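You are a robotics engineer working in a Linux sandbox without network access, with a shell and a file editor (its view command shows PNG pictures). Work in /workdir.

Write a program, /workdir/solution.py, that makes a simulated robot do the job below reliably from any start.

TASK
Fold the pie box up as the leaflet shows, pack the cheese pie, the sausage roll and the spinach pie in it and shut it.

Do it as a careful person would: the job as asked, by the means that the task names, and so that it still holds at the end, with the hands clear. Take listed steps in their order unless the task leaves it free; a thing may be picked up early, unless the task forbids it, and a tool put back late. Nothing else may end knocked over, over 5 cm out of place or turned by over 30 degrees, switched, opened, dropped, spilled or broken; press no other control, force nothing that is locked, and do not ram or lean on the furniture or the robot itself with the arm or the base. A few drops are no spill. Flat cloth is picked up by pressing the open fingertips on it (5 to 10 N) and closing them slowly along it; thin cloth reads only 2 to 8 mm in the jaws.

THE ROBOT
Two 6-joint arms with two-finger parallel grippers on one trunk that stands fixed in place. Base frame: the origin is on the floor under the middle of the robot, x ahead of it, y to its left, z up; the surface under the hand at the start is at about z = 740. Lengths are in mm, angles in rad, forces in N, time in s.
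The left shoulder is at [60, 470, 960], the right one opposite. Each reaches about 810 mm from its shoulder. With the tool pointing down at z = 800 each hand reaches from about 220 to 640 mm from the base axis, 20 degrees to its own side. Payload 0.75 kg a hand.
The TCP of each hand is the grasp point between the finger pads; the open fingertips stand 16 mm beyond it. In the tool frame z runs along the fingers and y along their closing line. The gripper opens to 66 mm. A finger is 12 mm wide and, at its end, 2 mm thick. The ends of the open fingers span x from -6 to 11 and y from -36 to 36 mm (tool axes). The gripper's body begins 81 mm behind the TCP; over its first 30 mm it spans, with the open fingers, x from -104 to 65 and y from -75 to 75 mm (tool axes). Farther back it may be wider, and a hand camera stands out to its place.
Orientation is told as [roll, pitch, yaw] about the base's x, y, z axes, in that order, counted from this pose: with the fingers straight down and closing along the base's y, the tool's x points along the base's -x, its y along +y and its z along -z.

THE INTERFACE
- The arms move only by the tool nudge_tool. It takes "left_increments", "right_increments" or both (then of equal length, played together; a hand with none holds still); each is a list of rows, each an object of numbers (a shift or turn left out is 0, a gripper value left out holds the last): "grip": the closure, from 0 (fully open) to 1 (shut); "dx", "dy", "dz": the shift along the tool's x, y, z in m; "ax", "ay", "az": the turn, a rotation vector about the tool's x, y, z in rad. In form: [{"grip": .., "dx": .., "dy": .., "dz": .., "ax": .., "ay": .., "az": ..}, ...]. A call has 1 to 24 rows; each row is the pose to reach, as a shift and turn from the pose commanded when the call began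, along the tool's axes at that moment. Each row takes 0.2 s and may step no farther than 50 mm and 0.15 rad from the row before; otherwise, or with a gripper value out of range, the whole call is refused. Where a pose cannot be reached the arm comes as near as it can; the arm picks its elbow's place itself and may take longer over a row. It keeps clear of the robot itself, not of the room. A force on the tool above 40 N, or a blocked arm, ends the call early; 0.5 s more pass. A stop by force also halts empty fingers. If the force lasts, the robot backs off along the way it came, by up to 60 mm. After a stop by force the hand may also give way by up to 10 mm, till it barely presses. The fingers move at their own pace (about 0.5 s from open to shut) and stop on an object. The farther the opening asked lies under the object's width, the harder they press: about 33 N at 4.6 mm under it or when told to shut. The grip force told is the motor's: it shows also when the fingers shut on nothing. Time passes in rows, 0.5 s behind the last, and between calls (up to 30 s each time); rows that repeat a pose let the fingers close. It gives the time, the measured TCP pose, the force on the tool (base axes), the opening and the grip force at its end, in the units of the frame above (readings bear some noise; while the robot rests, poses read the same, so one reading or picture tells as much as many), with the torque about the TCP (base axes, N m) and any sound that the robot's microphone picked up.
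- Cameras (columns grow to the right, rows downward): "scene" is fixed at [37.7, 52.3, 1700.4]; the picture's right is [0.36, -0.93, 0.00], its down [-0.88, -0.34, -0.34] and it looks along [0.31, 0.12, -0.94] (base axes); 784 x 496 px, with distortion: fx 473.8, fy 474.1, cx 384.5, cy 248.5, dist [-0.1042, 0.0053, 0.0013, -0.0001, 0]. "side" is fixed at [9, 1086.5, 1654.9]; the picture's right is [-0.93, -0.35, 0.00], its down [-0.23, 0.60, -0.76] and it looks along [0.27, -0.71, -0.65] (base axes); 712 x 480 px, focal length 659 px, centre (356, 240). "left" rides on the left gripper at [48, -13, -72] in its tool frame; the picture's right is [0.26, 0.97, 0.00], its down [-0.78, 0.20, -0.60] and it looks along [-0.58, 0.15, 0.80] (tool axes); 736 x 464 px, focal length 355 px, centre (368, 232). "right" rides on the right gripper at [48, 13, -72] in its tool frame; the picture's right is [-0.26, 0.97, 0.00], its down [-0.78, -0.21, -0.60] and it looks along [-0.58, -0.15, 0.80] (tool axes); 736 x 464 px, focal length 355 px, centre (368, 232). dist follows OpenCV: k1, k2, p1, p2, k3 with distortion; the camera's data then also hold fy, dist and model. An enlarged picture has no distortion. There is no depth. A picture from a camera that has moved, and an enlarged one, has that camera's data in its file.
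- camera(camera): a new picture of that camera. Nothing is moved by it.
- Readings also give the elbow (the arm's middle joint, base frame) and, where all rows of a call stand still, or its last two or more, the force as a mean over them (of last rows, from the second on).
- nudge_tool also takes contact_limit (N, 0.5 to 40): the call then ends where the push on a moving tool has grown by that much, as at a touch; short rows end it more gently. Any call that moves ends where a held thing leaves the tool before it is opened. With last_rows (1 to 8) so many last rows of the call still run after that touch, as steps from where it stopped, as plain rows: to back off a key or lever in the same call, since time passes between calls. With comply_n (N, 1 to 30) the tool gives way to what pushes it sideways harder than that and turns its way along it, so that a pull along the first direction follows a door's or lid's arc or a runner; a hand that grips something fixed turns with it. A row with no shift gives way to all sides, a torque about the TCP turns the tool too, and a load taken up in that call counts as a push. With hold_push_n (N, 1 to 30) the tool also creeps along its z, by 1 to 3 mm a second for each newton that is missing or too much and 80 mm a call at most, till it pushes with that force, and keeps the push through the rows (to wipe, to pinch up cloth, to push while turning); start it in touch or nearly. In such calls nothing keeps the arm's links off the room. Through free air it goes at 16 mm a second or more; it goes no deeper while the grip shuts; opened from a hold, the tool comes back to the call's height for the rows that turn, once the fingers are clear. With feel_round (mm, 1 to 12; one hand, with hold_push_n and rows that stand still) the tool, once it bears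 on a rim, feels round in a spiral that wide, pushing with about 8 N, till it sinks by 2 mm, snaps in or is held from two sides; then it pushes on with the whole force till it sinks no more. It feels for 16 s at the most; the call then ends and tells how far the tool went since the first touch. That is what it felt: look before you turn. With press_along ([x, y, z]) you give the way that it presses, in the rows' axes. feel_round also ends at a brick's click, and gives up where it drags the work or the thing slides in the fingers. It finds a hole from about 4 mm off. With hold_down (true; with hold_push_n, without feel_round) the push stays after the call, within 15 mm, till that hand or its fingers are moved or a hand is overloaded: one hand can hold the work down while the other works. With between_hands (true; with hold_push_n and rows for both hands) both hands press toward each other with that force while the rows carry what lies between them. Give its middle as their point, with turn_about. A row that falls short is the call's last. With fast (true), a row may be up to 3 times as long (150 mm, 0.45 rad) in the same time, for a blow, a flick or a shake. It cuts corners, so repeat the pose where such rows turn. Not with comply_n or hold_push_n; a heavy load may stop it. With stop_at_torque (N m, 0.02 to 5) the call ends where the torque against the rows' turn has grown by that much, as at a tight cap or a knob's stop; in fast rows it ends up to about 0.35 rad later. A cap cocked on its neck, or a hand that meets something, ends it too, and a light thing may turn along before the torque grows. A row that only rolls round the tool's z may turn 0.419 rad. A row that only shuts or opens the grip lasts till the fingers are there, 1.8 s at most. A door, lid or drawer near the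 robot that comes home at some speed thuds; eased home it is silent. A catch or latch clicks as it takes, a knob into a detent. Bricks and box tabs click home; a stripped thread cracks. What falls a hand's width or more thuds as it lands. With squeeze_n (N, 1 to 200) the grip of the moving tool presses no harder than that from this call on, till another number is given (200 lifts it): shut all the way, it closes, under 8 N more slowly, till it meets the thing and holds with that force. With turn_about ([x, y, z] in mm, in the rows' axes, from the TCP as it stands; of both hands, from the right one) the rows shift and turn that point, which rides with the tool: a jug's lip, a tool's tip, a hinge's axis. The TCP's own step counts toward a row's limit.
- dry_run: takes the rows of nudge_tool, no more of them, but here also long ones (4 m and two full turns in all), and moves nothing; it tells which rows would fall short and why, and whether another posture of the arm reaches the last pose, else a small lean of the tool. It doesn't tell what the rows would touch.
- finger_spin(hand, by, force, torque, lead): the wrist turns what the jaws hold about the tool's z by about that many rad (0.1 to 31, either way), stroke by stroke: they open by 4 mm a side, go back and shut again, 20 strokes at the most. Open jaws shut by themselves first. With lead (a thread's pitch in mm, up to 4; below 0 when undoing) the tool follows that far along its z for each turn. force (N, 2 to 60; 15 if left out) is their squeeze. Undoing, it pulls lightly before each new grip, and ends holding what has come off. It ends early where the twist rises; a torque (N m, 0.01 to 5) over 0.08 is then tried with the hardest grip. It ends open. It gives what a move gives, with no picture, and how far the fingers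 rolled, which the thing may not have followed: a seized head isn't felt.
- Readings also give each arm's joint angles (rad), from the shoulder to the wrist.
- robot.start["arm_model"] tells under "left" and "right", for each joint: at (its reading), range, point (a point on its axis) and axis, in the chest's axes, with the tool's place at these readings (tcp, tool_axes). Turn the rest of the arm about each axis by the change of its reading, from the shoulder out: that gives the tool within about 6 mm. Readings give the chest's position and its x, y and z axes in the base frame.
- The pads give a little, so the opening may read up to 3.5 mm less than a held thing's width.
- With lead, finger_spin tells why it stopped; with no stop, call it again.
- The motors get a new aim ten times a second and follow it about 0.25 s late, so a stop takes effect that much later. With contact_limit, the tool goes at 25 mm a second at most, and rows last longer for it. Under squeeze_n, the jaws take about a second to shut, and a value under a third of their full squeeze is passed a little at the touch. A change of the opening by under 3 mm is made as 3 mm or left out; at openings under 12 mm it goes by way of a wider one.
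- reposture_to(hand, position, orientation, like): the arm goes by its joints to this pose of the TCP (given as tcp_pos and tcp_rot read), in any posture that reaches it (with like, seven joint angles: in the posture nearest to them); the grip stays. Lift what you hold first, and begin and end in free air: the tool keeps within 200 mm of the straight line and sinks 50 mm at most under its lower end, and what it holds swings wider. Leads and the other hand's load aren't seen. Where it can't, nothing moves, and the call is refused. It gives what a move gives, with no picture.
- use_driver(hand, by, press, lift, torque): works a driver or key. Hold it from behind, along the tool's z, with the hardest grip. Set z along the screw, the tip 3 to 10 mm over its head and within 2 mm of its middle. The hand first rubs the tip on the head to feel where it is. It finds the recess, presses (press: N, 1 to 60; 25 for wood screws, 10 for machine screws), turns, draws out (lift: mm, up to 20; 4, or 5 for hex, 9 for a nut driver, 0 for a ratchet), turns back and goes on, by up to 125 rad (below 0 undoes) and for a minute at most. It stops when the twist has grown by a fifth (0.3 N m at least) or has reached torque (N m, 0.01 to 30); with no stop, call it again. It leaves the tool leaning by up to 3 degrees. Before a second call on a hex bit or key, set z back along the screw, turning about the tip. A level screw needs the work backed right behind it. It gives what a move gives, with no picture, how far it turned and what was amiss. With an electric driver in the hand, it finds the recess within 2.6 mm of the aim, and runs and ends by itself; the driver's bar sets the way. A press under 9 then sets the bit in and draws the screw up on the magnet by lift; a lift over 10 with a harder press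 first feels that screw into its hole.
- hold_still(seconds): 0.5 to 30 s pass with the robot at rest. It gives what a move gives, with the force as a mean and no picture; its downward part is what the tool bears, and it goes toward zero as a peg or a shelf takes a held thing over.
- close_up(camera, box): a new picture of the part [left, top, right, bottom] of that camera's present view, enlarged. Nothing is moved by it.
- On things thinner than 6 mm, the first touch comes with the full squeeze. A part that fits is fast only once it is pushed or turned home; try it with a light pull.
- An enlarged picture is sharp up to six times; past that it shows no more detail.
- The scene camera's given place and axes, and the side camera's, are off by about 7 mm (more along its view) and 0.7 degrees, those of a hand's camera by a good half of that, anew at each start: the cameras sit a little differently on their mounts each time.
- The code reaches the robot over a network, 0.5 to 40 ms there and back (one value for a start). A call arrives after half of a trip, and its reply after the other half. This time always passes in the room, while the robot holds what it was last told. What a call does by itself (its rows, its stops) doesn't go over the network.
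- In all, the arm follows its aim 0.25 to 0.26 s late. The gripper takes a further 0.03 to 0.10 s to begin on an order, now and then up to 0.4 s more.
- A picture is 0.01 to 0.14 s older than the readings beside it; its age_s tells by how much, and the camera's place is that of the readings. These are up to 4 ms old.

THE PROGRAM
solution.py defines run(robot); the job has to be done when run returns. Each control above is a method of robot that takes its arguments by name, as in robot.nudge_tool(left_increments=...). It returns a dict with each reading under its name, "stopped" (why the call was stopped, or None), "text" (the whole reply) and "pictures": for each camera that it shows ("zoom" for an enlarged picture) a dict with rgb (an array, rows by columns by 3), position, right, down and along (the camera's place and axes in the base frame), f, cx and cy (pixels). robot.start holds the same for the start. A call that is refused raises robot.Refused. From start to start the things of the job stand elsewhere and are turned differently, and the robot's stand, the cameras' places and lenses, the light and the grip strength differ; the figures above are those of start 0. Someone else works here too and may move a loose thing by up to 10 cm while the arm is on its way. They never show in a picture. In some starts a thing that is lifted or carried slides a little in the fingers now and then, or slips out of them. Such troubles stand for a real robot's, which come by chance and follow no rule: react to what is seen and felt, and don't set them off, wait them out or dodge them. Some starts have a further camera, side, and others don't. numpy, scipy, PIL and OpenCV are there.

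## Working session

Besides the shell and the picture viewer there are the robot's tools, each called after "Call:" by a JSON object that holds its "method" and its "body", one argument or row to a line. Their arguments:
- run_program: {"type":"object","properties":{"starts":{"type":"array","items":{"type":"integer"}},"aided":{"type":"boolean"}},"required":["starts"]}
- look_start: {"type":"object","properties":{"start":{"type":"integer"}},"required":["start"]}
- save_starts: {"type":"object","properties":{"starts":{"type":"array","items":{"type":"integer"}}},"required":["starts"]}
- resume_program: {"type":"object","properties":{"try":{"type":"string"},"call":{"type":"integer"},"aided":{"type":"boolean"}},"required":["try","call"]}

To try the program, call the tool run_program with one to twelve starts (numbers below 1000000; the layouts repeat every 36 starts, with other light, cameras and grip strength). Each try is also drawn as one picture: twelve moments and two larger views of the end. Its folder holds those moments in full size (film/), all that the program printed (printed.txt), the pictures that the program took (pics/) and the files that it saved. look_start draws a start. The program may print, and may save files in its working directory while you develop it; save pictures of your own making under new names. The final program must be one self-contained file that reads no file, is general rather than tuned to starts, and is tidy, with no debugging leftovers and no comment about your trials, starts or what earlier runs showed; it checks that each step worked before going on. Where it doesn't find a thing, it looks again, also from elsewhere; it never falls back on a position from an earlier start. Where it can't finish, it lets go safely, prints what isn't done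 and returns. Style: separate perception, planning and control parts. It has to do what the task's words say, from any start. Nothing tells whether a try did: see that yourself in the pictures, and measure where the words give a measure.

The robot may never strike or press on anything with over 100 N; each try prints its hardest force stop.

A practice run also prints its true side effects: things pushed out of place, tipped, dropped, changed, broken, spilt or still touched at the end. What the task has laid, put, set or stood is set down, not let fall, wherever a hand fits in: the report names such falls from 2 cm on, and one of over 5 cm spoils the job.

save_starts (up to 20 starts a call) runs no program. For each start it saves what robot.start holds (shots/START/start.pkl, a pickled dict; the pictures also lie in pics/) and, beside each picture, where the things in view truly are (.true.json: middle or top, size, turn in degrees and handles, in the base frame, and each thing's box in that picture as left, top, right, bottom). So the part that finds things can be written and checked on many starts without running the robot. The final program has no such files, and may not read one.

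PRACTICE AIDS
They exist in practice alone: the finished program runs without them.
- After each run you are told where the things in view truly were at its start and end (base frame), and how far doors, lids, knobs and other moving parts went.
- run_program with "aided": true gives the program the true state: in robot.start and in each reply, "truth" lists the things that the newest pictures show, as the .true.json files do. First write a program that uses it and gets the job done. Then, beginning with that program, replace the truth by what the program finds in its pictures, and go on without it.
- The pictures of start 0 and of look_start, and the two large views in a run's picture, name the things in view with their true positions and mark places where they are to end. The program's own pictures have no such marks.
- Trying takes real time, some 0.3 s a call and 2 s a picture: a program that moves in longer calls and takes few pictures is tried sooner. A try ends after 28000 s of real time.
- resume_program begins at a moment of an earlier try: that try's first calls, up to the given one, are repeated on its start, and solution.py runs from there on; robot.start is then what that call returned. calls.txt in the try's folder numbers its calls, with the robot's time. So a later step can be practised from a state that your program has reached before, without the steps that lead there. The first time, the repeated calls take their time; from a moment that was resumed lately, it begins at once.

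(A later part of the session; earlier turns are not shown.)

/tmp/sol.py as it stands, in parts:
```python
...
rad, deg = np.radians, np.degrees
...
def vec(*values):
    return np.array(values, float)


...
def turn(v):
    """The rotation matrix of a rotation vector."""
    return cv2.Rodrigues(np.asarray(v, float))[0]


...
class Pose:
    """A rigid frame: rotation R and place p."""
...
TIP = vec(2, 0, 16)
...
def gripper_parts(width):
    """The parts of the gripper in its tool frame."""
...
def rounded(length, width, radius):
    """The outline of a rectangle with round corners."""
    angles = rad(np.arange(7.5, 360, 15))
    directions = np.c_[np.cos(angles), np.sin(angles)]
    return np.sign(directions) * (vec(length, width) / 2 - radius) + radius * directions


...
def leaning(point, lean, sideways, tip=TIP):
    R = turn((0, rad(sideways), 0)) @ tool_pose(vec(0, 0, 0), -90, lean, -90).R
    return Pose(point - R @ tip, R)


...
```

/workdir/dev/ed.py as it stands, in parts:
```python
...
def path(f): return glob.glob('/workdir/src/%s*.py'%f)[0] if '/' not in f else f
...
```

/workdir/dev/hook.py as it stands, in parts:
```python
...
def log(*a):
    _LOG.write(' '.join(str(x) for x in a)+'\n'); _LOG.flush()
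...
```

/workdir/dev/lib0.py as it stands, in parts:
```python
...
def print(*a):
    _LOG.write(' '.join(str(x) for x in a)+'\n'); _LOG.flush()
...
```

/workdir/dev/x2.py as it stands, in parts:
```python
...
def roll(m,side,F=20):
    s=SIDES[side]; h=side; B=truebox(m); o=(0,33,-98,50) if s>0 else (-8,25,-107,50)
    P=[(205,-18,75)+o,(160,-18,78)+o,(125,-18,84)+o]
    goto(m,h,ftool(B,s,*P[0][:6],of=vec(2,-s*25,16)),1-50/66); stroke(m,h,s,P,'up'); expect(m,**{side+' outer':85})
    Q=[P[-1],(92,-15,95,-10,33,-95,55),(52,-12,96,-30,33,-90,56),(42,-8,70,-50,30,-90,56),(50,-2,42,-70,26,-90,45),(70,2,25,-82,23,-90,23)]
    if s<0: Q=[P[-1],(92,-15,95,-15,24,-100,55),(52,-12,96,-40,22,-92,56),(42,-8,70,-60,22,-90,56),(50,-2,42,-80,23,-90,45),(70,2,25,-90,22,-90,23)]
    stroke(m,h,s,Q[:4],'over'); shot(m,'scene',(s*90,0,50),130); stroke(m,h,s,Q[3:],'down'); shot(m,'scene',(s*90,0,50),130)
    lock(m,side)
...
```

View /tmp/a.png

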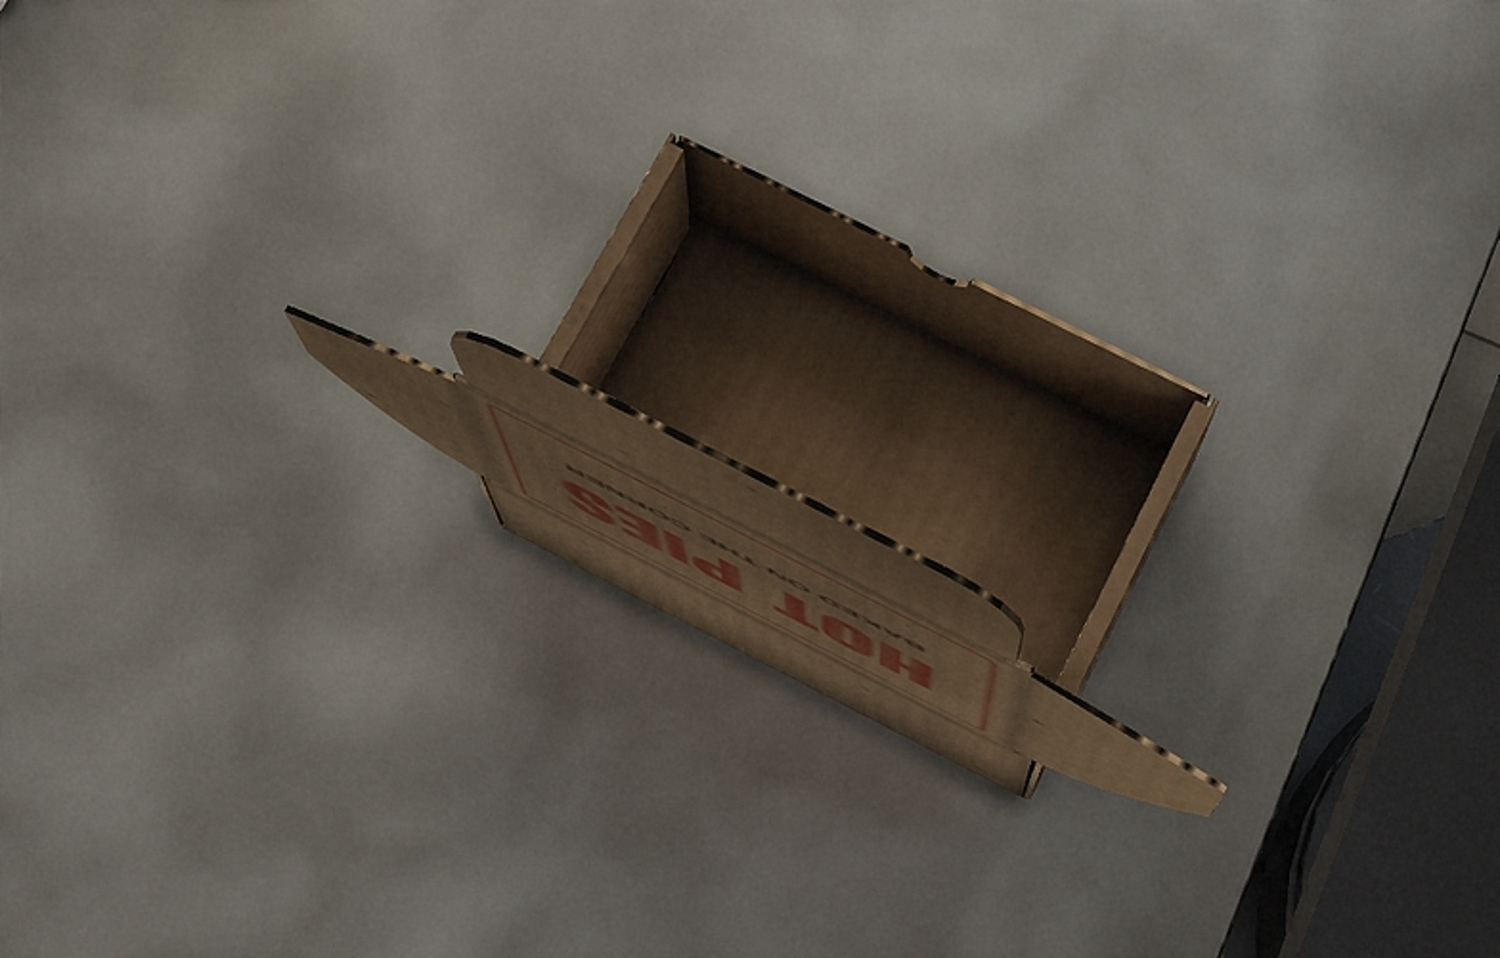

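View /workdir/start0/pics/000_scene.png

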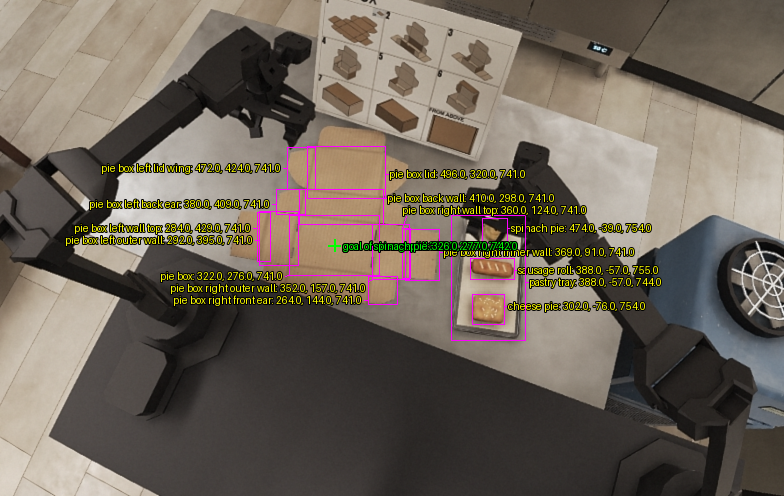

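```bash
cd /workdir && ls runs/071_start16/pics | grep png | head -30; python3 - <<'E'
from PIL import Image
import glob,os
fs=sorted(glob.glob('/workdir/runs/071_start16/pics/*_zoom.png'))
c=[f for f in fs if int(os.path.basename(f).split('_')[0]) in (384,406)]
print(c)
ims=[Image.open(f).convert('RGB') for f in c]
if ims:
  W=sum(i.width for i in ims);H=max(i.height for i in ims)
  o=Image.new('RGB',(W,H));x=0
  for i in ims:o.paste(i,(x,0));x+=i.width
  o=o.resize((1400,int(H*1400/W)))
  o.save('/tmp/a.png')
E
```

```text
366_zoom.png
367_scene.png
368_left.png
369_right.png
370_zoom.png
376_zoom.png
377_zoom.png
381_zoom.png
382_zoom.png
386_zoom.png
387_zoom.png
390_zoom.png
398_zoom.png
399_zoom.png
407_zoom.png
408_zoom.png
409_zoom.png
411_zoom.png
414_zoom.png
422_zoom.png
423_zoom.png
431_zoom.png
432_zoom.png
433_zoom.png
435_zoom.png
437_zoom.png
445_zoom.png
446_zoom.png
454_zoom.png
455_zoom.png
[]
```

```bash
cd /workdir && python3 - <<'E'
from PIL import Image
import glob,os
ims=[Image.open('/workdir/runs/071_start16/pics/%d_zoom.png'%n).convert('RGB') for n in (411,435)]
W=sum(i.width for i in ims);H=max(i.height for i in ims)
o=Image.new('RGB',(W,H));x=0
for i in ims:o.paste(i,(x,0));x+=i.width
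o=o.resize((1300,int(H*1300/W)))
o.save('/tmp/a.png')
E
```

```text
(no output)
```

View /tmp/a.png

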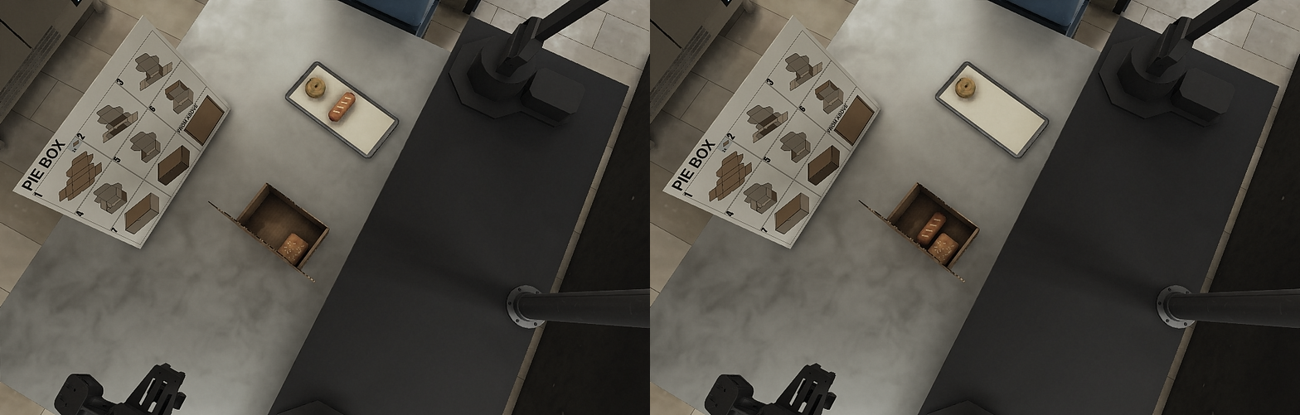

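```bash
cd /workdir && cat src/a_geo.py | sed -n 1,200p; cat mk
```

```text
from collections import Counter
from copy import copy
from functools import lru_cache, partial
from itertools import product

import cv2
import numpy as np
from scipy.ndimage import map_coordinates
from scipy.optimize import least_squares
from scipy.sparse.csgraph import dijkstra
from scipy.spatial.transform import Rotation

rad, deg = np.radians, np.degrees

TABLE = 740.0
UP = np.array([0.0, 0.0, 1.0])
HANDS = ("left", "right")
FINGERS_DOWN = np.diag([-1.0, 1.0, -1.0])


def vec(*values):
    return np.array(values, float)


def norm(v):
    return float(np.linalg.norm(v))


def unit(v):
    return np.asarray(v, float) / norm(v)


def cross_matrix(v):
    return np.array([[0.0, -v[2], v[1]], [v[2], 0.0, -v[0]], [-v[1], v[0], 0.0]])


def turn(v):
    """The rotation matrix of a rotation vector."""
    return cv2.Rodrigues(np.asarray(v, float))[0]


def turn_vector(R):
    return Rotation.from_matrix(R).as_rotvec()


def nearest_rotation(M):
    U, _, V = np.linalg.svd(M)
    return U @ V


def wrap(angle):
    return (angle + np.pi) % (2 * np.pi) - np.pi


class Pose:
    """A rigid frame: rotation R and place p."""

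    def __init__(self, p=(0, 0, 0), R=None):
        self.p = np.array(p, float)
        self.R = np.eye(3) if R is None else R

    def __call__(self, points):
        return np.asarray(points, float) @ self.R.T + self.p

    def __matmul__(self, other):
        return Pose(self(other.p), self.R @ other.R)

    def __add__(self, shift):
        return Pose(self.p + shift, self.R)

    def inverse(self):
        return Pose(-self.R.T @ self.p, self.R.T)

    def toward(self, other, share):
        w = turn_vector(other.R @ self.R.T)
        return Pose(self.p + share * (other.p - self.p), turn(share * w) @ self.R)

    def gap(self, other):
        return norm(other.p - self.p), norm(turn_vector(other.R @ self.R.T))


def small_pose(x):
    return Pose(x[:3], turn(x[3:]))


def on_table(x, y, yaw):
    return Pose((x, y, TABLE), turn((0, 0, yaw)))



class Solid:
    """A convex solid: its bounding planes (outward normals and offsets) and points along its edges."""

    PLANES = 12

    def __init__(self, normals, offsets, points):
        index = np.minimum(np.arange(self.PLANES), len(offsets) - 1)
        lengths = np.linalg.norm(np.array(normals, float), axis=1)
        self.normals, self.offsets = (np.array(normals) / lengths[:, None])[index], (offsets / lengths)[index]
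        self.points = np.array(points, float)

    def placed(self, pose):
        solid = copy(self)
        solid.normals = self.normals @ pose.R.T
        solid.offsets, solid.points = self.offsets + solid.normals @ pose.p, pose(self.points)
        return solid


def frustum(lower, upper, spacing=20):
    """The solid between two level rectangles, each given as (x0, x1, y0, y1, z)."""
    slope = (np.array(upper[:4], float) - lower[:4]) / (upper[4] - lower[4])
    normals, offsets = [-UP, UP], [-lower[4], upper[4]]
    for i, (axis, sign) in enumerate(((0, -1), (0, 1), (1, -1), (1, 1))):
        normals.append(sign * (np.eye(3)[axis] - slope[i] * UP))
        offsets.append(sign * (lower[i] - slope[i] * lower[4]))
    ends = [np.array([(x0, y0, z), (x1, y0, z), (x1, y1, z), (x0, y1, z)], float) for x0, x1, y0, y1, z in (lower, upper)]
    edges = [(a, b) for end in ends for a, b in zip(end, np.roll(end, 1, 0))] + list(zip(*ends))
    points = [np.linspace(a, b, 2 + int(norm(b - a) / spacing)) for a, b in edges]
    return Solid(normals, offsets, np.unique(np.vstack(points), axis=0))


def block(x0, x1, y0, y1, z0, z1, spacing=20):
    return frustum((x0, x1, y0, y1, z0), (x0, x1, y0, y1, z1), spacing)


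class Solids:
    """Named solids, stacked so that all their distances from others are found at once."""

    def __init__(self, solids):
        self.names = list(solids)
        self.normals = np.vstack([s.normals for s in solids.values()]).astype(np.float32)
        self.offsets = np.concatenate([s.offsets for s in solids.values()]).astype(np.float32)
        self.points = np.vstack([s.points for s in solids.values()]).astype(np.float32)
        self.starts = np.cumsum([0] + [len(s.points) for s in solids.values()])[:-1]

    def reach(self, other):
        outside = (self.normals @ other.points.T - self.offsets[:, None]).reshape(len(self.names), Solid.PLANES, -1)
        return np.minimum.reduceat(outside.max(1), other.starts, axis=1)

    def gaps(self, other):
        """The distance of each solid here from each solid there, on the low side; below zero where they overlap."""
        return np.minimum(self.reach(other), other.reach(self).T)
#!/usr/bin/env python3
"""./mk [final] [truth] [stop=NAME] [from=RUN:START:CALL] [with=file]"""
import sys,glob,pickle,py_compile
a=dict((x.split('=',1)+[True])[:2] for x in sys.argv[1:])
s=''.join(open(f).read() for f in sorted(glob.glob('/workdir/src/*.py'),key=lambda f:f.replace('g2_','gz_')))
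if 'final' not in a:
    state=None
    if 'from' in a:
        r,n,c=map(int,a['from'].split(':')); state=c,pickle.load(open('/workdir/runs/%03d_start%d/rec.pkl'%(r,n),'rb'))['states'][c]
    s+='\nTRUTH=%r; STOP=%r; STATE=%r\n'%('truth' in a,a.get('stop'),state)+open('/workdir/dev/hook.py').read()
    if 'with' in a: s+=open(a['with']).read()
out=a.get('out','/workdir/solution.py'); open(out,'w').write(s); py_compile.compile(out,doraise=True)
```

```bash
cd /workdir && ./mk final out=/tmp/fin.py && cat > dev/arr.py <<'E'
import sys,time; sys.path.insert(0,'/tmp')
from fin import *
from scipy.optimize import minimize
order=[dict(c='cheese pie',r='sausage roll',s='spinach pie')[k] for k in sys.argv[1]]
SMAX=float(sys.argv[2]); T=float(sys.argv[3])
DIM={'cheese pie':(64,54,9),'sausage roll':(85,33,13),'spinach pie':(54,54,26.99)}
def sdf(n,P,pts):
    L,W,r=DIM[n]; c,s=np.cos(P[2]),np.sin(P[2]); d=pts-P[:2]
    x,y=np.abs(d@[c,s])-(W/2-r),np.abs(d@[-s,c])-(L/2-r)   # x along closing
    return np.hypot(np.maximum(x,0),np.maximum(y,0))+np.minimum(np.maximum(x,y),0)-r
OUT={n:rounded(W,L,r) for n,(L,W,r) in DIM.items()}
OUT={n:np.vstack([o,(o+np.roll(o,1,0))/2]) for n,o in OUT.items()}
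def outl(n,P):
    c,s=np.cos(P[2]),np.sin(P[2]); return OUT[n]@np.array([[c,s],[-s,c]])+P[:2]
GP={n:np.vstack([p.points for p in gripper_parts(round(DIM[n][1]+2)).values()]) for n in DIM}
def tool(n,x):
    u,v,th,lean,side,ahead=x
    z=14+0.3*abs(side)
    return Pose((u,v,0),turn((0,0,th)))@leaning(vec(0,-ahead,z),lean,side)
def wallgap(p):
    u,v,z=p.T
    ins=np.minimum(np.minimum(86-np.abs(u),v+57.5),57.5-v)
    g=np.maximum(ins,z-66)
    lid=np.where(z>60,np.maximum(57.5-v,np.abs(u)-138),99)
    return min(g.min(),lid.min())
def ev(X,det=False):
    X=X.reshape(3,6); gs={}; hard={}
    for i,n in enumerate(order):
        x=X[i]; o=outl(n,x); Tl=tool(n,x)
        gs[n+' wing']=79-np.abs(o[:,0]).max()
        hard[n+' v']=55.5-np.abs(o[:,1]).max()
        hard[n+' tool']=wallgap(Tl(GP[n]))-1
        hard[n+' lim']=min(SMAX-abs(x[4]),25-abs(x[3]),(18 if n=='sausage roll' else 6 if n=='cheese pie' else .01)-abs(x[5]))
        w=DIM[n][1]/2+1.5
        f=np.array([(xx,s*(w+2+0.47*b),TIP[2]-b) for s in (1,-1) for xx in (-5,2,9) for b in (0,5,10,15)]); f=Tl(f); 
        for j,m in enumerate(order[:i]):
            gs[n+'|'+m]=min(sdf(m,X[j],o).min(),sdf(n,x,outl(m,X[j])).min())
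            gs[n+' f|'+m]=np.maximum(sdf(m,X[j],f[:,:2]),3*(f[:,2]-23)).min()
    if det: return gs,hard
    g=np.array(list(gs.values())); h=np.array(list(hard.values()))
    return np.log(np.exp(-np.clip(g,-40,60)/1.5).sum())*1.5+2*np.maximum(0,-h).sum()+0.0005*(X[:,3:5]**2).sum()
rng=np.random.default_rng(int(sys.argv[4])); res=[]; t0=time.time()
S=np.tile([8,8,.2,5,5,4],3)
while time.time()-t0<T:
    best=None
    for _ in range(60):
        X=np.array([[rng.uniform(-45,45),rng.uniform(-30,30),rng.uniform(-1.7,1.7),10,0,0] for n in order]).ravel()
        f=ev(X)
        if best is None or f<best[0]: best=f,X
    f,X=best; sg=1.
    for it in range(5000):
        m=rng.random(18)<0.25
        Y=X+sg*S*rng.normal(size=18)*m*10**rng.uniform(-1.5,0); g=ev(Y)
        if g<f: f,X=g,Y
        if it==1500 and f>4: break
    res.append((f,X))
res.sort(key=lambda r:r[0])
print(len(res))
for f,X in res[:5]:
    gs,h=ev(X,True); print('%.1f min %.1f'%(-f,min(gs.values())),'hard %.1f'%min(h.values()))
    for n,x in zip(order,X.reshape(3,6)): print('   ',n,np.round([x[0],x[1],deg(x[2]),*x[3:]]))
E
(OMP_NUM_THREADS=1 python3 dev/arr.py crs 14 150 0 > /tmp/o1 2>&1 &  OMP_NUM_THREADS=1 python3 dev/arr.py csr 14 150 1 > /tmp/o2 2>&1; wait); sleep 5; cat /tmp/o1 /tmp/o2
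```

```text
99
-6.5 min -5.5 hard 0.0
    cheese pie [ 44.  19.  -4.  13. -12.   5.]
    sausage roll [-0.  5. 17. 13. -8. -8.]
    spinach pie [-40. -17.   5.  12.   6.  -0.]
-9.7 min -9.7 hard 0.0
    cheese pie [ 31. -18.  12.   0.  -1.  -3.]
    sausage roll [-28.  -6. -12.   2.  -1.   9.]
    spinach pie [ 31. -18. -15.   1.  -1.  -0.]
-9.7 min -9.6 hard -0.0
    cheese pie [17.  2. -7.  4.  0.  2.]
    sausage roll [-38. -11.   4.  -1.   0.  -2.]
    spinach pie [ 17.   2. -18.   6.   4.  -0.]
-9.7 min -9.7 hard 0.0
    cheese pie [-23. -13.  -4.  -2.  -0.   0.]
    sausage roll [29.  4. 18.  8.  1.  3.]
    spinach pie [-23. -13.  -7.   2.   3.  -0.]
-9.7 min -9.7 hard -0.0
    cheese pie [-32. -12.  19.   3.   4.  -5.]
    sausage roll [ 25. -11.  29.   4.   1.  -4.]
    spinach pie [-32. -12.  15.  -1.   3.   0.]
108
-4.3 min -2.9 hard -0.0
    cheese pie [ 43. -14. -22.   8.  -9.  -1.]
    spinach pie [-43.  16.  18.  22.   6.  -0.]
    sausage roll [ -2.   1. -21.   7.   7.  -1.]
-6.6 min 4.5 hard -4.6
    cheese pie [-37.  17.  27.  18.   0.   5.]
    spinach pie [ 42.  26.  -2.  20. -11.   0.]
    sausage roll [ 20. -25.  96.  13.   2.  -4.]
-8.7 min -7.2 hard -0.0
    cheese pie [-49.   2.  38.  10.   6.   6.]
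    spinach pie [ 9.  4. 20.  9.  1.  0.]
    sausage roll [ 47. -13.  -2.   3.  -4.   9.]
-9.7 min -9.7 hard 0.0
    cheese pie [-26. -13.  15.   1.   3.  -5.]
    spinach pie [-26. -13.   3.   2.   0.   0.]
    sausage roll [25.  4. 11.  1. -1. 10.]
-9.7 min -9.6 hard 0.0
    cheese pie [-34. -14.   4.  -1.   3.   5.]
    spinach pie [-34. -14.   1.  -0.   2.  -0.]
    sausage roll [25. -2.  6.  4.  1.  7.]
```

```bash
cd /workdir && cat > dev/arr.py <<'E'
import sys,time; sys.path.insert(0,'/tmp')
from fin import *
from scipy.optimize import minimize
C,Rl,Sp='cheese pie','sausage roll','spinach pie'
DIM={C:(64,54,9),Rl:(85,33,13),Sp:(54,54,26.99)}
def sdf(n,P,pts):
    L,W,r=DIM[n]; c,s=np.cos(rad(P[2])),np.sin(rad(P[2])); d=pts-P[:2]
    x,y=np.abs(d@[c,s])-(W/2-r),np.abs(d@[-s,c])-(L/2-r)   # x along closing
    return np.hypot(np.maximum(x,0),np.maximum(y,0))+np.minimum(np.maximum(x,y),0)-r
OUT={n:rounded(W,L,r) for n,(L,W,r) in DIM.items()}
OUT={n:np.vstack([o+(np.roll(o,1,0)-o)*k for k in (0,.25,.5,.75)]) for n,o in OUT.items()}
def outl(n,P):
    c,s=np.cos(rad(P[2])),np.sin(rad(P[2])); return OUT[n]@np.array([[c,s],[-s,c]])+P[:2]
def dense(w):
    out=[]
    for nm,p in gripper_parts(w).items(): out.append(p.points)
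    for s in (1,-1):
        for b in np.arange(0,72,1.5):
            k=min(b,53)/53; k2=max(b-53,0)/39
            for xx in (-4.5-19.5*k-12*k2,8.5+12.5*k+6*k2): out.append([[xx,s*(w/2+2+26*k+4*k2),TIP[2]-b]])
    return np.vstack(out)
GP={n:dense(round(DIM[n][1]+1)) for n in DIM}
def tool(n,x):
    u,v,th,lean,side,ahead,dz=x
    z=11+DIM[n][1]/2*np.sin(rad(np.hypot(side,1)))+dz
    return Pose((u,v,0),turn((0,0,rad(th))))@leaning(vec(0,-ahead,z),lean,side)
def wallgap(p):
    u,v,z=p.T
    g=[np.maximum(a,3*(z-65)).min() for a in (86-u,86+u,v+57.5)]
    return np.r_[g,(57.5-v).min()]
def ev(order,X):
    gs={}; hard={}
    for i,n in enumerate(order):
        x=X[i]; o=outl(n,x); Tl=tool(n,x)
        gs[n[:2]+' wing']=(79+np.clip(o[:,1]-32,0,7)-np.abs(o[:,0])).min()
        gs[n[:2]+' tuck']=55.5+o[:,1].min()
        hard[n[:2]+' back']=57-o[:,1].max()
        for k,g in enumerate(wallgap(Tl(GP[n]))): hard[n[:2]+' tool%d'%k]=g
        w=DIM[n][1]/2+.5
        f=np.array([(xx,s*(w+2+0.49*b),TIP[2]-b) for s in (1,-1) for xx in (-5,2,9) for b in np.arange(0,40,2.)]); f=Tl(f); 
        for j,m in enumerate(order[:i]):
            gs[n[:2]+'|'+m[:2]]=min(sdf(m,X[j],o).min(),sdf(n,x,outl(m,X[j])).min())
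            gs[n[:2]+' f|'+m[:2]]=np.maximum(sdf(m,X[j],f[:,:2]),2*(f[:,2]-23)).min()
    return gs,hard
def show(order,X):
    gs,h=ev(order,X); print('  min %.1f hard %.1f'%(min(gs.values()),min(h.values())),{k:round(v) for k,v in gs.items() if v<12},{k:round(v) for k,v in h.items() if v<1.9})
    for n,x in zip(order,X): print('     ',n,np.round(x).astype(int))
def opt(name,order,X,hard=1,drop=6,smax=18,rmax=30):
    X=np.array(X,float); print(name); 
    b=[]
    for n in order:
        a=18 if n==Rl else 4 if n==C else .01; s=rmax if n==Rl else smax
        b+=[(-70,70),(-50,50),(-200,200),(-25,25),(-s,s),(-a,a),(0,drop)]
    def con(y):
        gs,h=ev(order,y[:-1].reshape(3,7)); return np.r_[np.array(list(gs.values()))-y[-1],np.array(list(h.values()))-hard]
    best=None; rng=np.random.default_rng(0)
    for t in range(4):
        y0=np.clip(np.r_[X.ravel()+(t>0)*3*rng.normal(size=21),0],*np.array(b+[(-20,30)]).T)
        r=minimize(lambda y:-y[-1]+0.0003*(y[:-1].reshape(3,7)[:,3:]**2).sum(),y0,method='SLSQP',bounds=b+[(-20,30)],constraints=dict(type='ineq',fun=con),options=dict(maxiter=60,eps=.1))
        sc=r.x[-1]+2*min(0,con(r.x).min())
        if best is None or sc>best[0]: best=sc,r.x
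    show(order,best[1][:-1].reshape(3,7))
if __name__=='__main__':
    print('now'); show([C,Sp,Rl],np.array([[-47.5,23,0,22,16,0,0],[53,26,0,22,-18,0,0],[4.5,4,0,14,0,17,3]]))
    opt('A row',[C,Sp,Rl],[[-47.5,23,0,22,16,0,0],[53,26,0,22,-18,0,0],[4.5,4,0,14,0,17,3]])
    opt('A diag',[C,Sp,Rl],[[-45,23,0,22,16,0,0],[48,-22,0,5,-18,0,0],[4.5,4,-20,14,0,17,3]])
    opt('H crs',[C,Rl,Sp],[[-42,24,0,22,10,0,0],[15,-25,90,0,0,0,6],[40,26,0,22,-10,0,0]])
    opt('H csr',[C,Sp,Rl],[[-42,24,0,22,10,0,0],[40,26,0,22,-10,0,0],[15,-25,90,0,0,0,6]])
    opt('H crs drop 14',[C,Rl,Sp],[[-42,24,0,22,10,0,0],[15,-25,90,0,0,0,6],[40,26,0,22,-10,0,0]],drop=14)
    opt('back crs',[C,Rl,Sp],[[-42,-15,0,5,10,0,0],[20,35,90,0,-28,0,0],[40,-22,0,2,-10,0,0]])
    opt('back diag crs',[C,Rl,Sp],[[-45,-15,0,5,10,0,0],[10,25,120,0,-20,0,0],[45,-22,0,2,-10,0,0]])
    opt('diag crs',[C,Rl,Sp],[[-45,23,0,22,16,0,0],[4.5,4,-25,14,0,17,3],[48,-22,0,5,-18,0,0]])
    opt('diag2 crs',[C,Rl,Sp],[[-45,23,0,22,16,0,0],[20,-10,50,14,0,0,3],[48,28,0,22,-18,0,0]])
    opt('C crs',[C,Rl,Sp],[[-45,23,0,22,16,0,0],[58,10,0,14,-20,10,0],[5,-22,0,2,0,0,0]])
E
time OMP_NUM_THREADS=1 python3 dev/arr.py
```

```text
now
  min -0.8 hard -4.8 {'ch wing': 5, 'sp wing': -1, 'sa|ch': 9, 'sa f|ch': 5, 'sa|sp': 5} {'ch tool1': -2, 'ch tool2': 2, 'sp tool0': -5, 'sp tool2': 0}
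      cheese pie [-48  23   0  22  16   0   0]
      spinach pie [ 53  26   0  22 -18   0   0]
      sausage roll [ 4  4  0 14  0 17  3]
A row
  min 4.4 hard 1.0 {'ch wing': 4, 'sp wing': 4, 'sa tuck': 9, 'sa|ch': 4, 'sa f|ch': 4, 'sa|sp': 4} {'ch tool1': 1, 'ch tool3': 1, 'sp tool0': 1, 'sp tool3': 1}
      cheese pie [-48  21   2  15  15   2   3]
      spinach pie [ 48  28   0  19 -18   0   3]
      sausage roll [ 1 -4  3  5  0 14  0]
A diag
  min 2.8 hard 0.9 {'ch wing': 3, 'sp wing': 3, 'sp tuck': 3, 'sa|ch': 7, 'sa f|ch': 3, 'sa|sp': 8, 'sa f|sp': 3} {'ch back': 1, 'ch tool1': 1, 'ch tool3': 1, 'sp tool0': 1, 'sp tool2': 1, 'sa tool2': 1}
      cheese pie [-49  24   1  16  18   3   2]
      spinach pie [ 49 -26   0   1 -16   0   0]
      sausage roll [  3   1 -13  14  -2  11   6]
H crs
  min -7.6 hard 1.0 {'ch wing': 6, 'sa|ch': -7, 'sp wing': 12, 'sp|sa': -8, 'sp f|sa': 6} {'ch back': 1, 'ch tool1': 1, 'ch tool3': 1, 'sa tool2': 1, 'sa tool3': 1, 'sp back': 1, 'sp tool3': 1}
      cheese pie [-45  22   4  17  12   2   2]
      sausage roll [18 -6 90  0 -7 -5  6]
      spinach pie [ 41  29   0  20 -13   0   0]
H csr
  min -10.5 hard 0.8 {'ch wing': 6, 'sp f|ch': 10, 'sa|ch': -1, 'sa|sp': -10, 'sa f|sp': -6} {'ch tool1': 2, 'sp back': 1, 'sa tool2': 1, 'sa tool3': 1}
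      cheese pie [-46  21   0  20  17   0   2]
      spinach pie [ 37  29  -1  21 -16   0   0]
      sausage roll [23 -4 90 -2 -9 -3  3]
H crs drop 14
  min 3.8 hard 1.0 {'ch wing': 4, 'sa tuck': 11, 'sa|ch': 4, 'sa f|ch': 4, 'sp wing': 4, 'sp|sa': 4, 'sp f|sa': 4} {'ch tool1': 1, 'ch tool3': 1, 'sp back': 1, 'sp tool0': 1, 'sp tool3': 1}
      cheese pie [-48  22   0  14  16   3   7]
      sausage roll [ 13  -4  30   7 -16 -17  10]
      spinach pie [ 48  29 -13  25  -9   0  14]
back crs
  min 10.7 hard 1.0 {'ch wing': 11, 'ch tuck': 11, 'sa wing': 11, 'sa|ch': 11, 'sp tuck': 11, 'sp f|ch': 11, 'sp|sa': 11} {'ch tool1': 1, 'sa back': 1, 'sa tool2': 1, 'sa tool3': 1, 'sp tool0': 2}
      cheese pie [-41 -13   0   1   8  -1   1]
      sausage roll [ 26  37  85   3 -30   5   6]
      spinach pie [ 33 -18   0   1  -2   0   2]
back diag crs
  min 8.3 hard 1.0 {'ch wing': 8, 'ch tuck': 8, 'sa wing': 8, 'sa|ch': 8, 'sp wing': 9, 'sp tuck': 8, 'sp|sa': 8} {'sa back': 1, 'sa tool2': 1, 'sa tool3': 1, 'sp tool0': 1}
      cheese pie [-44 -15   0   3  11   3   4]
      sausage roll [ 30  30 109  -9 -28  -6   5]
      spinach pie [ 43 -20  -3   0  -9   0   4]
diag crs
  min 2.7 hard 1.0 {'ch wing': 3, 'sa tuck': 10, 'sa|ch': 3, 'sa f|ch': 5, 'sp wing': 3, 'sp tuck': 3, 'sp f|sa': 3} {'ch back': 1, 'ch tool1': 1, 'ch tool3': 1, 'sp tool0': 1}
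      cheese pie [-49  24   1  15  18   4   1]
      sausage roll [ -3  -4 -19  -5  19   8   4]
      spinach pie [ 49 -26   1  -1 -15   0   2]
diag2 crs
  min 4.7 hard 1.0 {'ch wing': 5, 'sa tuck': 5, 'sa|ch': 5, 'sp wing': 6, 'sp|sa': 5, 'sp f|sa': 5} {'ch tool1': 1, 'ch tool3': 1, 'sa tool2': 1, 'sa tool3': 1, 'sp back': 2, 'sp tool0': 1, 'sp tool2': 1, 'sp tool3': 1}
      cheese pie [-47  20   0  15  17   0   0]
      sausage roll [ 21 -14  45  11   3 -15   6]
      spinach pie [ 46  29 -13  25  -8   0   6]
C crs
  min 6.2 hard 1.0 {'ch wing': 6, 'sa wing': 6, 'sp tuck': 6, 'sp|ch': 6, 'sp f|ch': 8, 'sp|sa': 6, 'sp f|sa': 6} {'ch back': 1, 'ch tool1': 1, 'ch tool3': 1, 'sa back': 1, 'sa tool0': 1, 'sa tool3': 1}
      cheese pie [-46  24   0  15  14   4   4]
      sausage roll [ 56  14   0   8 -15   4   2]
      spinach pie [  7 -23   0   1 -11   0   4]
real	1m36.819s
user	1m34.785s
sys	0m0.107s
```

```bash
cd /workdir && cat dev/ed.py; cat src/j_hands.py; grep -n "^TIP\|^WRIST" src/*.py; grep -n "def rounded" -A10 src/*.py
```

```text
# tiny editor: from ed import *; sub(file, old, new)
import glob
def path(f): return glob.glob('/workdir/src/%s*.py'%f)[0] if '/' not in f else f
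def sub(f,old,new,count=1):
    p=path(f); s=open(p).read(); assert s.count(old)>=1,('missing',f,old[:60]); assert count!=1 or s.count(old)==1,('many',f,old[:60]); open(p,'w').write(s.replace(old,new))
def cut(f,start,end,new):
    "replace from start up to (not including) end"
    p=path(f); s=open(p).read(); assert s.count(start)==1,('start',f,start,s.count(start)); i=s.index(start); j=s.index(end,i+1) if end else len(s); open(p,'w').write(s[:i]+new+s[j:])


class Hands(Motion):
    """Moves that keep clear of what is known to stand around. A move that is cut short raises Trouble."""

    def __init__(self, robot, world):
        super().__init__(robot)
        self.world = world

    def space(self, hand, box=None, without=None):
        other = self.arms[OTHER[hand]]
        parts = {"other " + name: part for name, part in arm_parts(other, other.q, self.width(other.name)).items()}
        return Space(self.arms[hand], {**self.world.things(without), **parts}, box)

    def send(self, rows, widths=None, **options):
        grips = {hand: 1 - np.clip(np.asarray(width, float) / OPEN, 0, 1) for hand, width in (widths or {}).items()}
        stop = self.play(rows, grips, **options)
        if stop or "out of reach" in self.reply["text"]:
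            raise Trouble(stop or "a hand could not reach its place")

    def check(self, hand, postures, widths, without=None):
        space = self.space(hand, without=without)
        for q, width in zip(postures, np.broadcast_to(widths, len(postures))):
            gap, part, thing = space.nearest(q, width, ("table", "tray"))
            if gap < (-12 if thing.startswith("other") else -3 if thing in PASTRIES else 1):
                raise Trouble("the %s hand's %s would meet the %s" % (hand, part, thing))

    def go(self, hand, q, width=None):
        """Goes to a posture round whatever is in the way; the wrist is turned over or back high up."""
        arm = self.arms[hand]
        if q[4] * self.goal[hand][4] < 0:
            self.go(hand, arm.gate(q[4] > 0), width)
            self.reposture(hand, arm.gate(q[4] < 0))
        self.regain(hand)
        if np.abs(q - self.goal[hand]).max() < 1e-3 and width is None:
            return
        space, widest = self.space(hand, self.world.box), max(self.width(hand), width or 0)
        route = space.route(self.goal[hand], q, widest) or space.route(self.goal[hand], q, widest, 12)
        if route is None:
            raise Trouble("the %s hand finds no way round the %s" % (hand, space.nearest(q, widest)[2]))
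        self.send({hand: self.swing(hand, *route)}, {} if width is None else {hand: width})

    def home(self, *hands):
        for hand in hands:
            self.go(hand, self.arms[hand].home)

    def glide(self, hand, *poses, step=30.0, rest=0, width=None, without=None, **options):
        """Goes along straight lines."""
        postures = self.line(hand, *poses, step=step, rest=rest)
        self.check(hand, postures, self.width(hand), without)
        self.send({hand: postures}, {} if width is None else {hand: width}, **options)

    def jaws(self, hand, width, rows=1, **options):
        self.send({hand: [self.goal[hand]] * rows}, {hand: width}, **options)

    def draw_back(self, hand, distance):
        self.glide(hand, self.meant(hand) @ Pose((0, 0, -distance)), step=20)

    def enter(self, stroke, frame, keep_grip=False):
        """Goes to the start of a stroke."""
        pose, width = stroke.keys[0]
        q = self.arms[stroke.hand].posture(frame @ pose, slack=0.15, over=stroke.over)
        if q is None:
            raise Trouble("the %s hand cannot reach %s" % (stroke.hand, np.round(frame(pose.p))))
        self.go(stroke.hand, q, None if keep_grip else width)

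    def perform(self, stroke, frame, legs=slice(1, None), keep_grip=False, without=None):
        """Makes these legs of a stroke, coming to rest after each."""
        hand = stroke.hand
        for leg in stroke.legs[legs]:
            postures, widths = self.postures(hand, [frame @ pose for pose, _ in leg]), [width for _, width in leg]
            self.check(hand, postures, widths, without)
            self.send({hand: postures}, {} if keep_grip else {hand: widths})

    def toward(self, hand, q, rows):
        return [self.goal[hand] + (q - self.goal[hand]) * (i + 1) / rows for i in range(rows)]

    def from_here(self, hand, poses, tip=TIP):
        """Postures for poses that start from where a pushing arm truly is."""
        return self.postures(hand, poses, tip, seed=self.arms[hand].q)

    def bear(self, hand, force, q=None, tip=TIP, rows=4):
        """Pushes with a force against what holds the tip back."""
        arm = self.arms[hand]
        self.send({hand: self.toward(hand, arm.loaded(arm.q if q is None else q, force, tip), rows)})

    def ease_off(self, hand, width):
        """Stops pushing and opens the jaws to that width."""
        self.send({hand: self.toward(hand, self.arms[hand].q.copy(), 3)}, {hand: width}, squeeze_n=200)

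    def unload(self, hand, shift):
        """Stops pushing and goes off by the shift."""
        pose, count = self.pose(hand), 1 + int(norm(shift) / 15)
        away = self.from_here(hand, [pose + shift * (i + 1) / count for i in range(count)])
        self.send({hand: self.toward(hand, self.arms[hand].q.copy(), 2) + away})

    def pin(self, hand, force):
        """Presses the shut fingers down, somewhat along their own line so that they don't skid."""
        way = 0.25 * unit(self.pose(hand).R[:, 2] * (1, 1, 0)) - UP
        self.bear(hand, 0.6 * force * way, self.goal[hand])
        gain = 0.8
        for _ in range(3):
            self.bear(hand, gain * force * way, rows=2)
            missing = force - self.force(hand)[2]
            if abs(missing) < 3:
                break
            gain = min(gain + 0.8 * missing / force, 1.3)

    def pry(self, hand, edge, outward, length):
        """From the table beside a flap: slides a fingertip against its edge and, pushing on, lifts it by friction."""
        arm, tip, down, push = self.arms[hand], fingertip(OPEN / 2), 9, 9
        self.bear(hand, -0.7 * down * UP, self.goal[hand], tip)
        start = self.pose(hand)
        slide = -outward * ((start(tip) - edge) @ outward + 3)
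        rows = [arm.loaded(q, -down * (UP + 0.8 * outward), tip)
                for q in self.from_here(hand, [start + slide * share for share in np.linspace(0, 1, 5)], tip)]
        self.send({hand: self.toward(hand, rows[0], 2) + rows[1:]})
        self.bear(hand, -down * UP - (push + 3) * outward, tip=tip)
        start, angles = self.pose(hand), rad(np.arange(0, 61, 5))
        spokes = [outward * np.cos(angle) + UP * np.sin(angle) for angle in angles]
        arc = [Pose(start(tip) + (spoke - outward) * length, turn(0.35 * angle * np.cross(outward, UP)) @ start.R) @ Pose(-tip)
               for spoke, angle in zip(spokes, angles)]
        rows = [arm.loaded(q, -push * spoke, tip) for q, spoke in zip(self.from_here(hand, arc, tip), spokes)]
        self.send({hand: self.toward(hand, rows[0], 2) + rows[1:]})
        self.unload(hand, 25 * spokes[-1])

    def drag(self, paths, push=10):
        """Presses shut fingers on the blank and takes it along, leading by its friction; paths gives each hand's poses."""
        pressing = {"hold_push_n": push, "press": -UP}
        for hand, poses in paths.items():
            self.go(hand, self.arms[hand].posture(poses[0] + 27 * UP, slack=0.1), 0)
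            self.glide(hand, poses[0] + 8 * UP)
        self.send({hand: [self.goal[hand]] * 9 for hand in paths}, **pressing)
        rows = {}
        for hand, poses in paths.items():
            rise = (self.meant(hand).p - poses[0].p) * UP
            postures = self.postures(hand, [pose + rise for pose in poses[1:]])
            steps = np.diff([pose(TIP) for pose in poses], axis=0)
            pulls = [0.6 * push * step / max(norm(step), 2.0) for step in steps]
            rows[hand] = [self.arms[hand].loaded(q, pull) for q, pull in zip(postures, pulls)]
            rows[hand] += [rows[hand][-1], postures[-1], postures[-1]]
        self.send(rows, **pressing)
        self.send({hand: self.line(hand, self.meant(hand) + 50 * UP) for hand in paths})
src/c_arm.py:3:WRIST = 200.0
src/c_arm.py:4:TIP = vec(2, 0, 16)
src/g_find.py:29:def rounded(length, width, radius):
src/g_find.py-30-    """The outline of a rectangle with round corners."""
src/g_find.py-31-    angles = rad(np.arange(7.5, 360, 15))
src/g_find.py-32-    directions = np.c_[np.cos(angles), np.sin(angles)]
src/g_find.py-33-    return np.sign(directions) * (vec(length, width) / 2 - radius) + radius * directions
src/g_find.py-34-
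src/g_find.py-35-
src/g_find.py-36-def best_match(layer, low, grid, inner, outer, weights, yaws):
src/g_find.py-37-    """The score and the pose at which a pattern, with a weight within inner and one out to outer, suits a layer best."""
src/g_find.py-38-    half, best = int(np.linalg.norm(outer, axis=1).max() / grid) + 1, (-np.inf, None)
src/g_find.py-39-    padded = cv2.copyMakeBorder(layer.astype(np.float32), *[half] * 4, cv2.BORDER_CONSTANT)
```

```bash
cd /workdir && cat dev/hook.py; cat fk | head -120
```

```text
# ---------------------------------------------------------------- dev hook
import pickle, time, os, traceback
np.set_printoptions(precision=1, suppress=True, linewidth=200)
_LOG=open('log.txt','w')
def log(*a):
    _LOG.write(' '.join(str(x) for x in a)+'\n'); _LOG.flush()
TN={'front wall':'front','back wall':'back','lid':'lid','tuck flap':'tuck'}
for _s in('left','right'): TN.update({_s+' front ear':_s+' front ear',_s+' back ear':_s+' back ear',_s+' outer wall':_s+' outer',_s+' wall top':_s+' top',_s+' inner wall':_s+' inner',_s+' lid wing':_s+' wing'})
SH={n:{'front':'FW','back':'BW','lid':'LID','tuck':'TK'}.get(n) or ''.join(w[0] for w in n.split()).upper() for n in PANELS}
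class T: box=None; ang={}; mid={}; pies={}; n=0; looks=[]; pics=[]; mute=set(); cpu=0
def fv(v): return '[%s]'%' '.join('%.0f'%x for x in v)
def note_truth(r):
    pts={}
    for t in r.get('truth') or []:
        n=t['name']
        if n=='pie box': T.box=on_table(*t['centre'][:2],rad(t['yaw'])); T.tilt=t['tilt']; pts['floor']=t['centre']
        elif n[8:] in TN and n.startswith('pie box'): T.ang[TN[n[8:]]]=t['now']; pts[TN[n[8:]]]=t['centre']
        elif n in PASTRIES or n=='pastry tray': T.pies[n]=t
    if 'floor' in pts and T.tilt>1:
        F=own_frames(T.ang); k=[n for n in pts if n in('floor','front','back','lid','tuck','left outer','right outer','left wing','right wing')]
        mid=lambda n:(PANELS[n].corners.min(0)+PANELS[n].corners.max(0))/2
        A=np.array([F[n](mid(n)) for n in k]); B=np.array([pts[n] for n in k],float)
        if len(k)>3:
            R=Rotation.align_vectors(B-B.mean(0),A-A.mean(0))[0].as_matrix(); T.box=Pose(np.array(pts['floor'])-R@UP,R)
def tbox(): return Box(T.box,T.ang)
def st(b,thr=3.5):
    tl=deg(np.arccos(min(1,b.pose.R[2,2])))
    return 'box(%.0f,%.0f,%.0f)%s '%(*b.pose.p[:2],deg(b.yaw),' z%.0f tilt%.0f'%(b.pose.p[2]-TABLE,tl) if tl>1 else '')+' '.join('%s=%.0f'%(SH[n],a) for n,a in b.angles.items() if abs(a)>thr and not(n in T.mute and abs(a-90)<4))
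def pies():
    return ' '.join('%s%s/%d/%d'%(k[:2],fv(T.box.inverse()(t['centre'])),(t['yaw']-deg(Box(T.box).yaw)+90)%180-90,t['tilt']) for k,t in T.pies.items() if k in PASTRIES and norm(T.box.inverse()(t['centre']))<130)
class Proxy:
    def __init__(s,r): s.r=r; s.start=r.start; s.Refused=r.Refused; note_truth(r.start)
    def __getattr__(s,n):
        def f(**k):
            r=getattr(s.r,n)(**k); T.n+=1; note_truth(r); s.job.trace(n,k,r); return r
        return f
_View=View.__init__
def _view(s,picture,pose,focus,slack=0.0):
    _View(s,picture,pose,focus,slack); s.meta=dict(n=T.n,p=pose.p,R=pose.R,focus=np.array(focus),slack=slack,f=picture['f'],cx=picture['cx'],cy=picture['cy']); T.pics.append(s.meta)
View.__init__=_view
_solve=Fit.solve
def _s(s): T.fit=s; return _solve(s)
Fit.solve=_s
raw=lambda b:(b.pose.p,b.pose.R,dict(b.angles))
class Dev(Job):
    TRIES=2
    def __init__(s,robot):
        p=Proxy(robot); p.job=s; s.trace=lambda *a:None; super().__init__(p); del s.trace; s.last=''
    def trace(s,n,k,r):
        if n not in('nudge_tool','reposture_to','hold_still'): return
        snd=[l[:110] for l in r['text'].split('\n') if any(x in l for x in('sound','heard','out of reach'))]
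        now=st(tbox()) if T.box else ''
        pk=getattr(s,'step','').startswith('pack') and T.pies.get(s.step[9:]) if 'right_increments' in k else None
        if pk:
            a=s.hands.arms['right']; tp=a.pose(np.array(r['right_joint angles'])[JOINTS]); log('    #%d pk w%.0f F%s in tool %s z%.0f yaw%.0f tilt%.0f'%(T.n,r['right_width'],fv(r['right_contact_force']),fv(tp.inverse()(pk['centre'])),pk['centre'][2]-TABLE,pk['yaw'],pk['tilt']),fv(T.box.inverse()(tp(TIP))),pies())
        if now!=s.last or snd or r['stopped']:
            o=[]
            for h in HANDS:
                if h+'_increments' in k:
                    a=s.hands.arms[h]; q=np.array(r[h+'_joint angles'])[JOINTS]; B=T.box or s.box.pose
                    o.append('%s%s w%.0f F%s'%(h[0],fv(B.inverse()(a.pose(q)(TIP))),r[h+'_width'],fv(B.R.T@r[h+'_contact_force'])))
            log('    #%d t%.0f'%(T.n,r['time_s']),*o,now,(r['stopped'] or '')[:90],*snd); s.last=now
    def perceive(s,guesses,pose_doubt,doubts,pivot):
        box=guesses[0]; T.pics=[]; t=time.process_time(); err=None
        if TRUTH:
            fit=s.eyes.box(guesses,pose_doubt,doubts,pivot); b=fit.box; ag='ag%.2f/%d'%(fit.agreement,fit.matched)
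        else:
            ag=''
            try: b=super().perceive(guesses,pose_doubt,doubts,pivot); ag="ag%.2f/%d"%(T.fit.agreement,T.fit.matched)
            except Trouble as e: b=box; err=e
        if T.box:
            tb=tbox(); d=tb.pose.inverse()@b.pose; e=['%s%+.0f'%(SH[n],b.angles[n]-a) for n,a in tb.angles.items() if abs(b.angles[n]-a)>4]
            log('  look #%d v%d %s %.1fs d%s r%s'%(T.n,len(T.pics),ag,time.process_time()-t,fv(d.p),fv(deg(turn_vector(d.R)))),*e,'LOST' if err else '')
        else: log('  look #%d'%T.n,st(b),'LOST' if err else '')
        T.looks.append(dict(pics=list(T.pics),prior=raw(box),pose_doubt=pose_doubt,doubts=doubts,pivot=pivot,truth=raw(tbox()) if T.box else None,step=s.step,got=raw(b),pies=dict(T.pies),arms={h:(a.pose().p,a.pose().R,s.hands.width(h)) for h,a in s.hands.arms.items()},holds=list(s.holds),q={h:a.q.copy() for h,a in s.hands.arms.items()}))
        if err: raise err
        return tbox() if TRUTH else b
    def spot(s,hand,poses):
        r=super().spot(hand,poses); o=[]
        for name in poses:
            t=T.pies.get(name); p=r.get(name)
            if t and p:
                inb=in_box(s.box.pose.inverse()@p); A,B=(s.box.pose,T.box) if inb else (Pose(),Pose())
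                o.append('%s %s %+.0f'%(name[:2],fv((A.inverse()(p.p)-B.inverse()(t['centre']))[:2]),0 if name[1]=='p' else (deg(Box(p).yaw)-t['yaw']+90)%180-90))
            else: o.append(name[:2]+' unseen')
        log('  spot #%d'%T.n,*o); return r
    def inspect_packing(s,hand,name,place):
        super().inspect_packing(hand,name,place); log('  packed',*['%.1f'%s.world.outermost(x)[0] for x in SIDES],pies() if T.box else '')
    def attempt(s,name,step,creases):
        s.step=name; log('== %s  #%d t%.0f cpu%.0f'%(name,T.n,s.hands.reply['time_s'],time.process_time()),st(tbox()) if T.box else '',pies() if T.box else '')
        if STOP and name.startswith(STOP): raise StopIteration
        def g():
            try: step()
            except Exception as e: log('!! %s: %s'%(name,e),'<'.join(f.name for f in traceback.extract_tb(e.__traceback__)[:0:-1])); raise
        super().attempt(name,g,creases)
        T.mute|={n for n in PANELS if any(n.startswith(x) and 'wing' not in n for x in s.locked)}
        if name.startswith('find'):
            for h,a in s.hands.arms.items(): log('  cal',h,deg(a.offsets),a.mount.p,a.stand(a.shoulder)-a.shoulder)
            if T.box and s.box: d=T.box.inverse()@s.box.pose; log('  blank err',d.p,deg(turn_vector(d.R)),'leaflet',s.world.leaflet.p,'tray',s.world.tray and s.world.tray.p,list(s.world.pastries))
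        s.states=getattr(s,'states',{}); h=s.hands
        s.states[T.n]=pickle.dumps(pack_state((s.world,s.holds,dict(s.tabs),s.surveyed,s.eyes.scene,h.aim,h.goal,h.way,h.sure,{k:(a.offsets,a.mount,a.stand) for k,a in h.arms.items()})))
        pickle.dump(dict(looks=T.looks,states=s.states),open('rec.pkl','wb'))
def pack_state(x):
    if isinstance(x,dict): return {k:pack_state(v) for k,v in x.items()}
    if isinstance(x,(tuple,list)): return type(x)(pack_state(v) for v in x)
    if isinstance(x,(Pose,Box,World,Hold)): return {'__c':type(x).__name__,**pack_state(vars(x))}
    return x
def unpack_state(x):
    if isinstance(x,dict):
        d={k:unpack_state(v) for k,v in x.items() if k!='__c'}
        if '__c' not in x: return d
        o=object.__new__(globals()[x['__c']]); o.__dict__.update(d); return o
    return type(x)(unpack_state(v) for v in x) if isinstance(x,(tuple,list)) else x
def run(robot):
    j=Dev(robot)
    if STATE:
        h=j.hands; w,j.holds,tabs,j.surveyed,j.eyes.scene,h.aim,h.goal,h.way,h.sure,cal=unpack_state(pickle.loads(STATE[1])); j.world.__dict__.update(vars(w)); T.n=STATE[0]; j.tabs.update(tabs if isinstance(tabs,dict) else dict.fromkeys(tabs,2))
        for k,a in h.arms.items(): a.offsets,a.mount,a.stand=cal[k]
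        T.ang=dict(j.angles); j.eyes.table(); j.step='resume'
    try: j.run()
    except StopIteration: pass
    log('END t%.0f cpu%.0f'%(j.hands.reply['time_s'],time.process_time()),st(tbox()) if T.box else '',pies() if T.box else '')
#!/bin/bash
# fk N... : offline kinematic runs on two cores
export OMP_NUM_THREADS=1; a=(); b=(); i=0; for n in "$@"; do if ((i++%2)); then b+=($n); else a+=($n); fi; done
python3 dev/fake2.py ${a[@]} > /tmp/fa.txt 2>&1 & sleep 1; python3 dev/fake2.py ${b[@]} > /tmp/fb.txt 2>&1; wait; cat /tmp/fa.txt /tmp/fb.txt | cut -c1-${W:-260}
```

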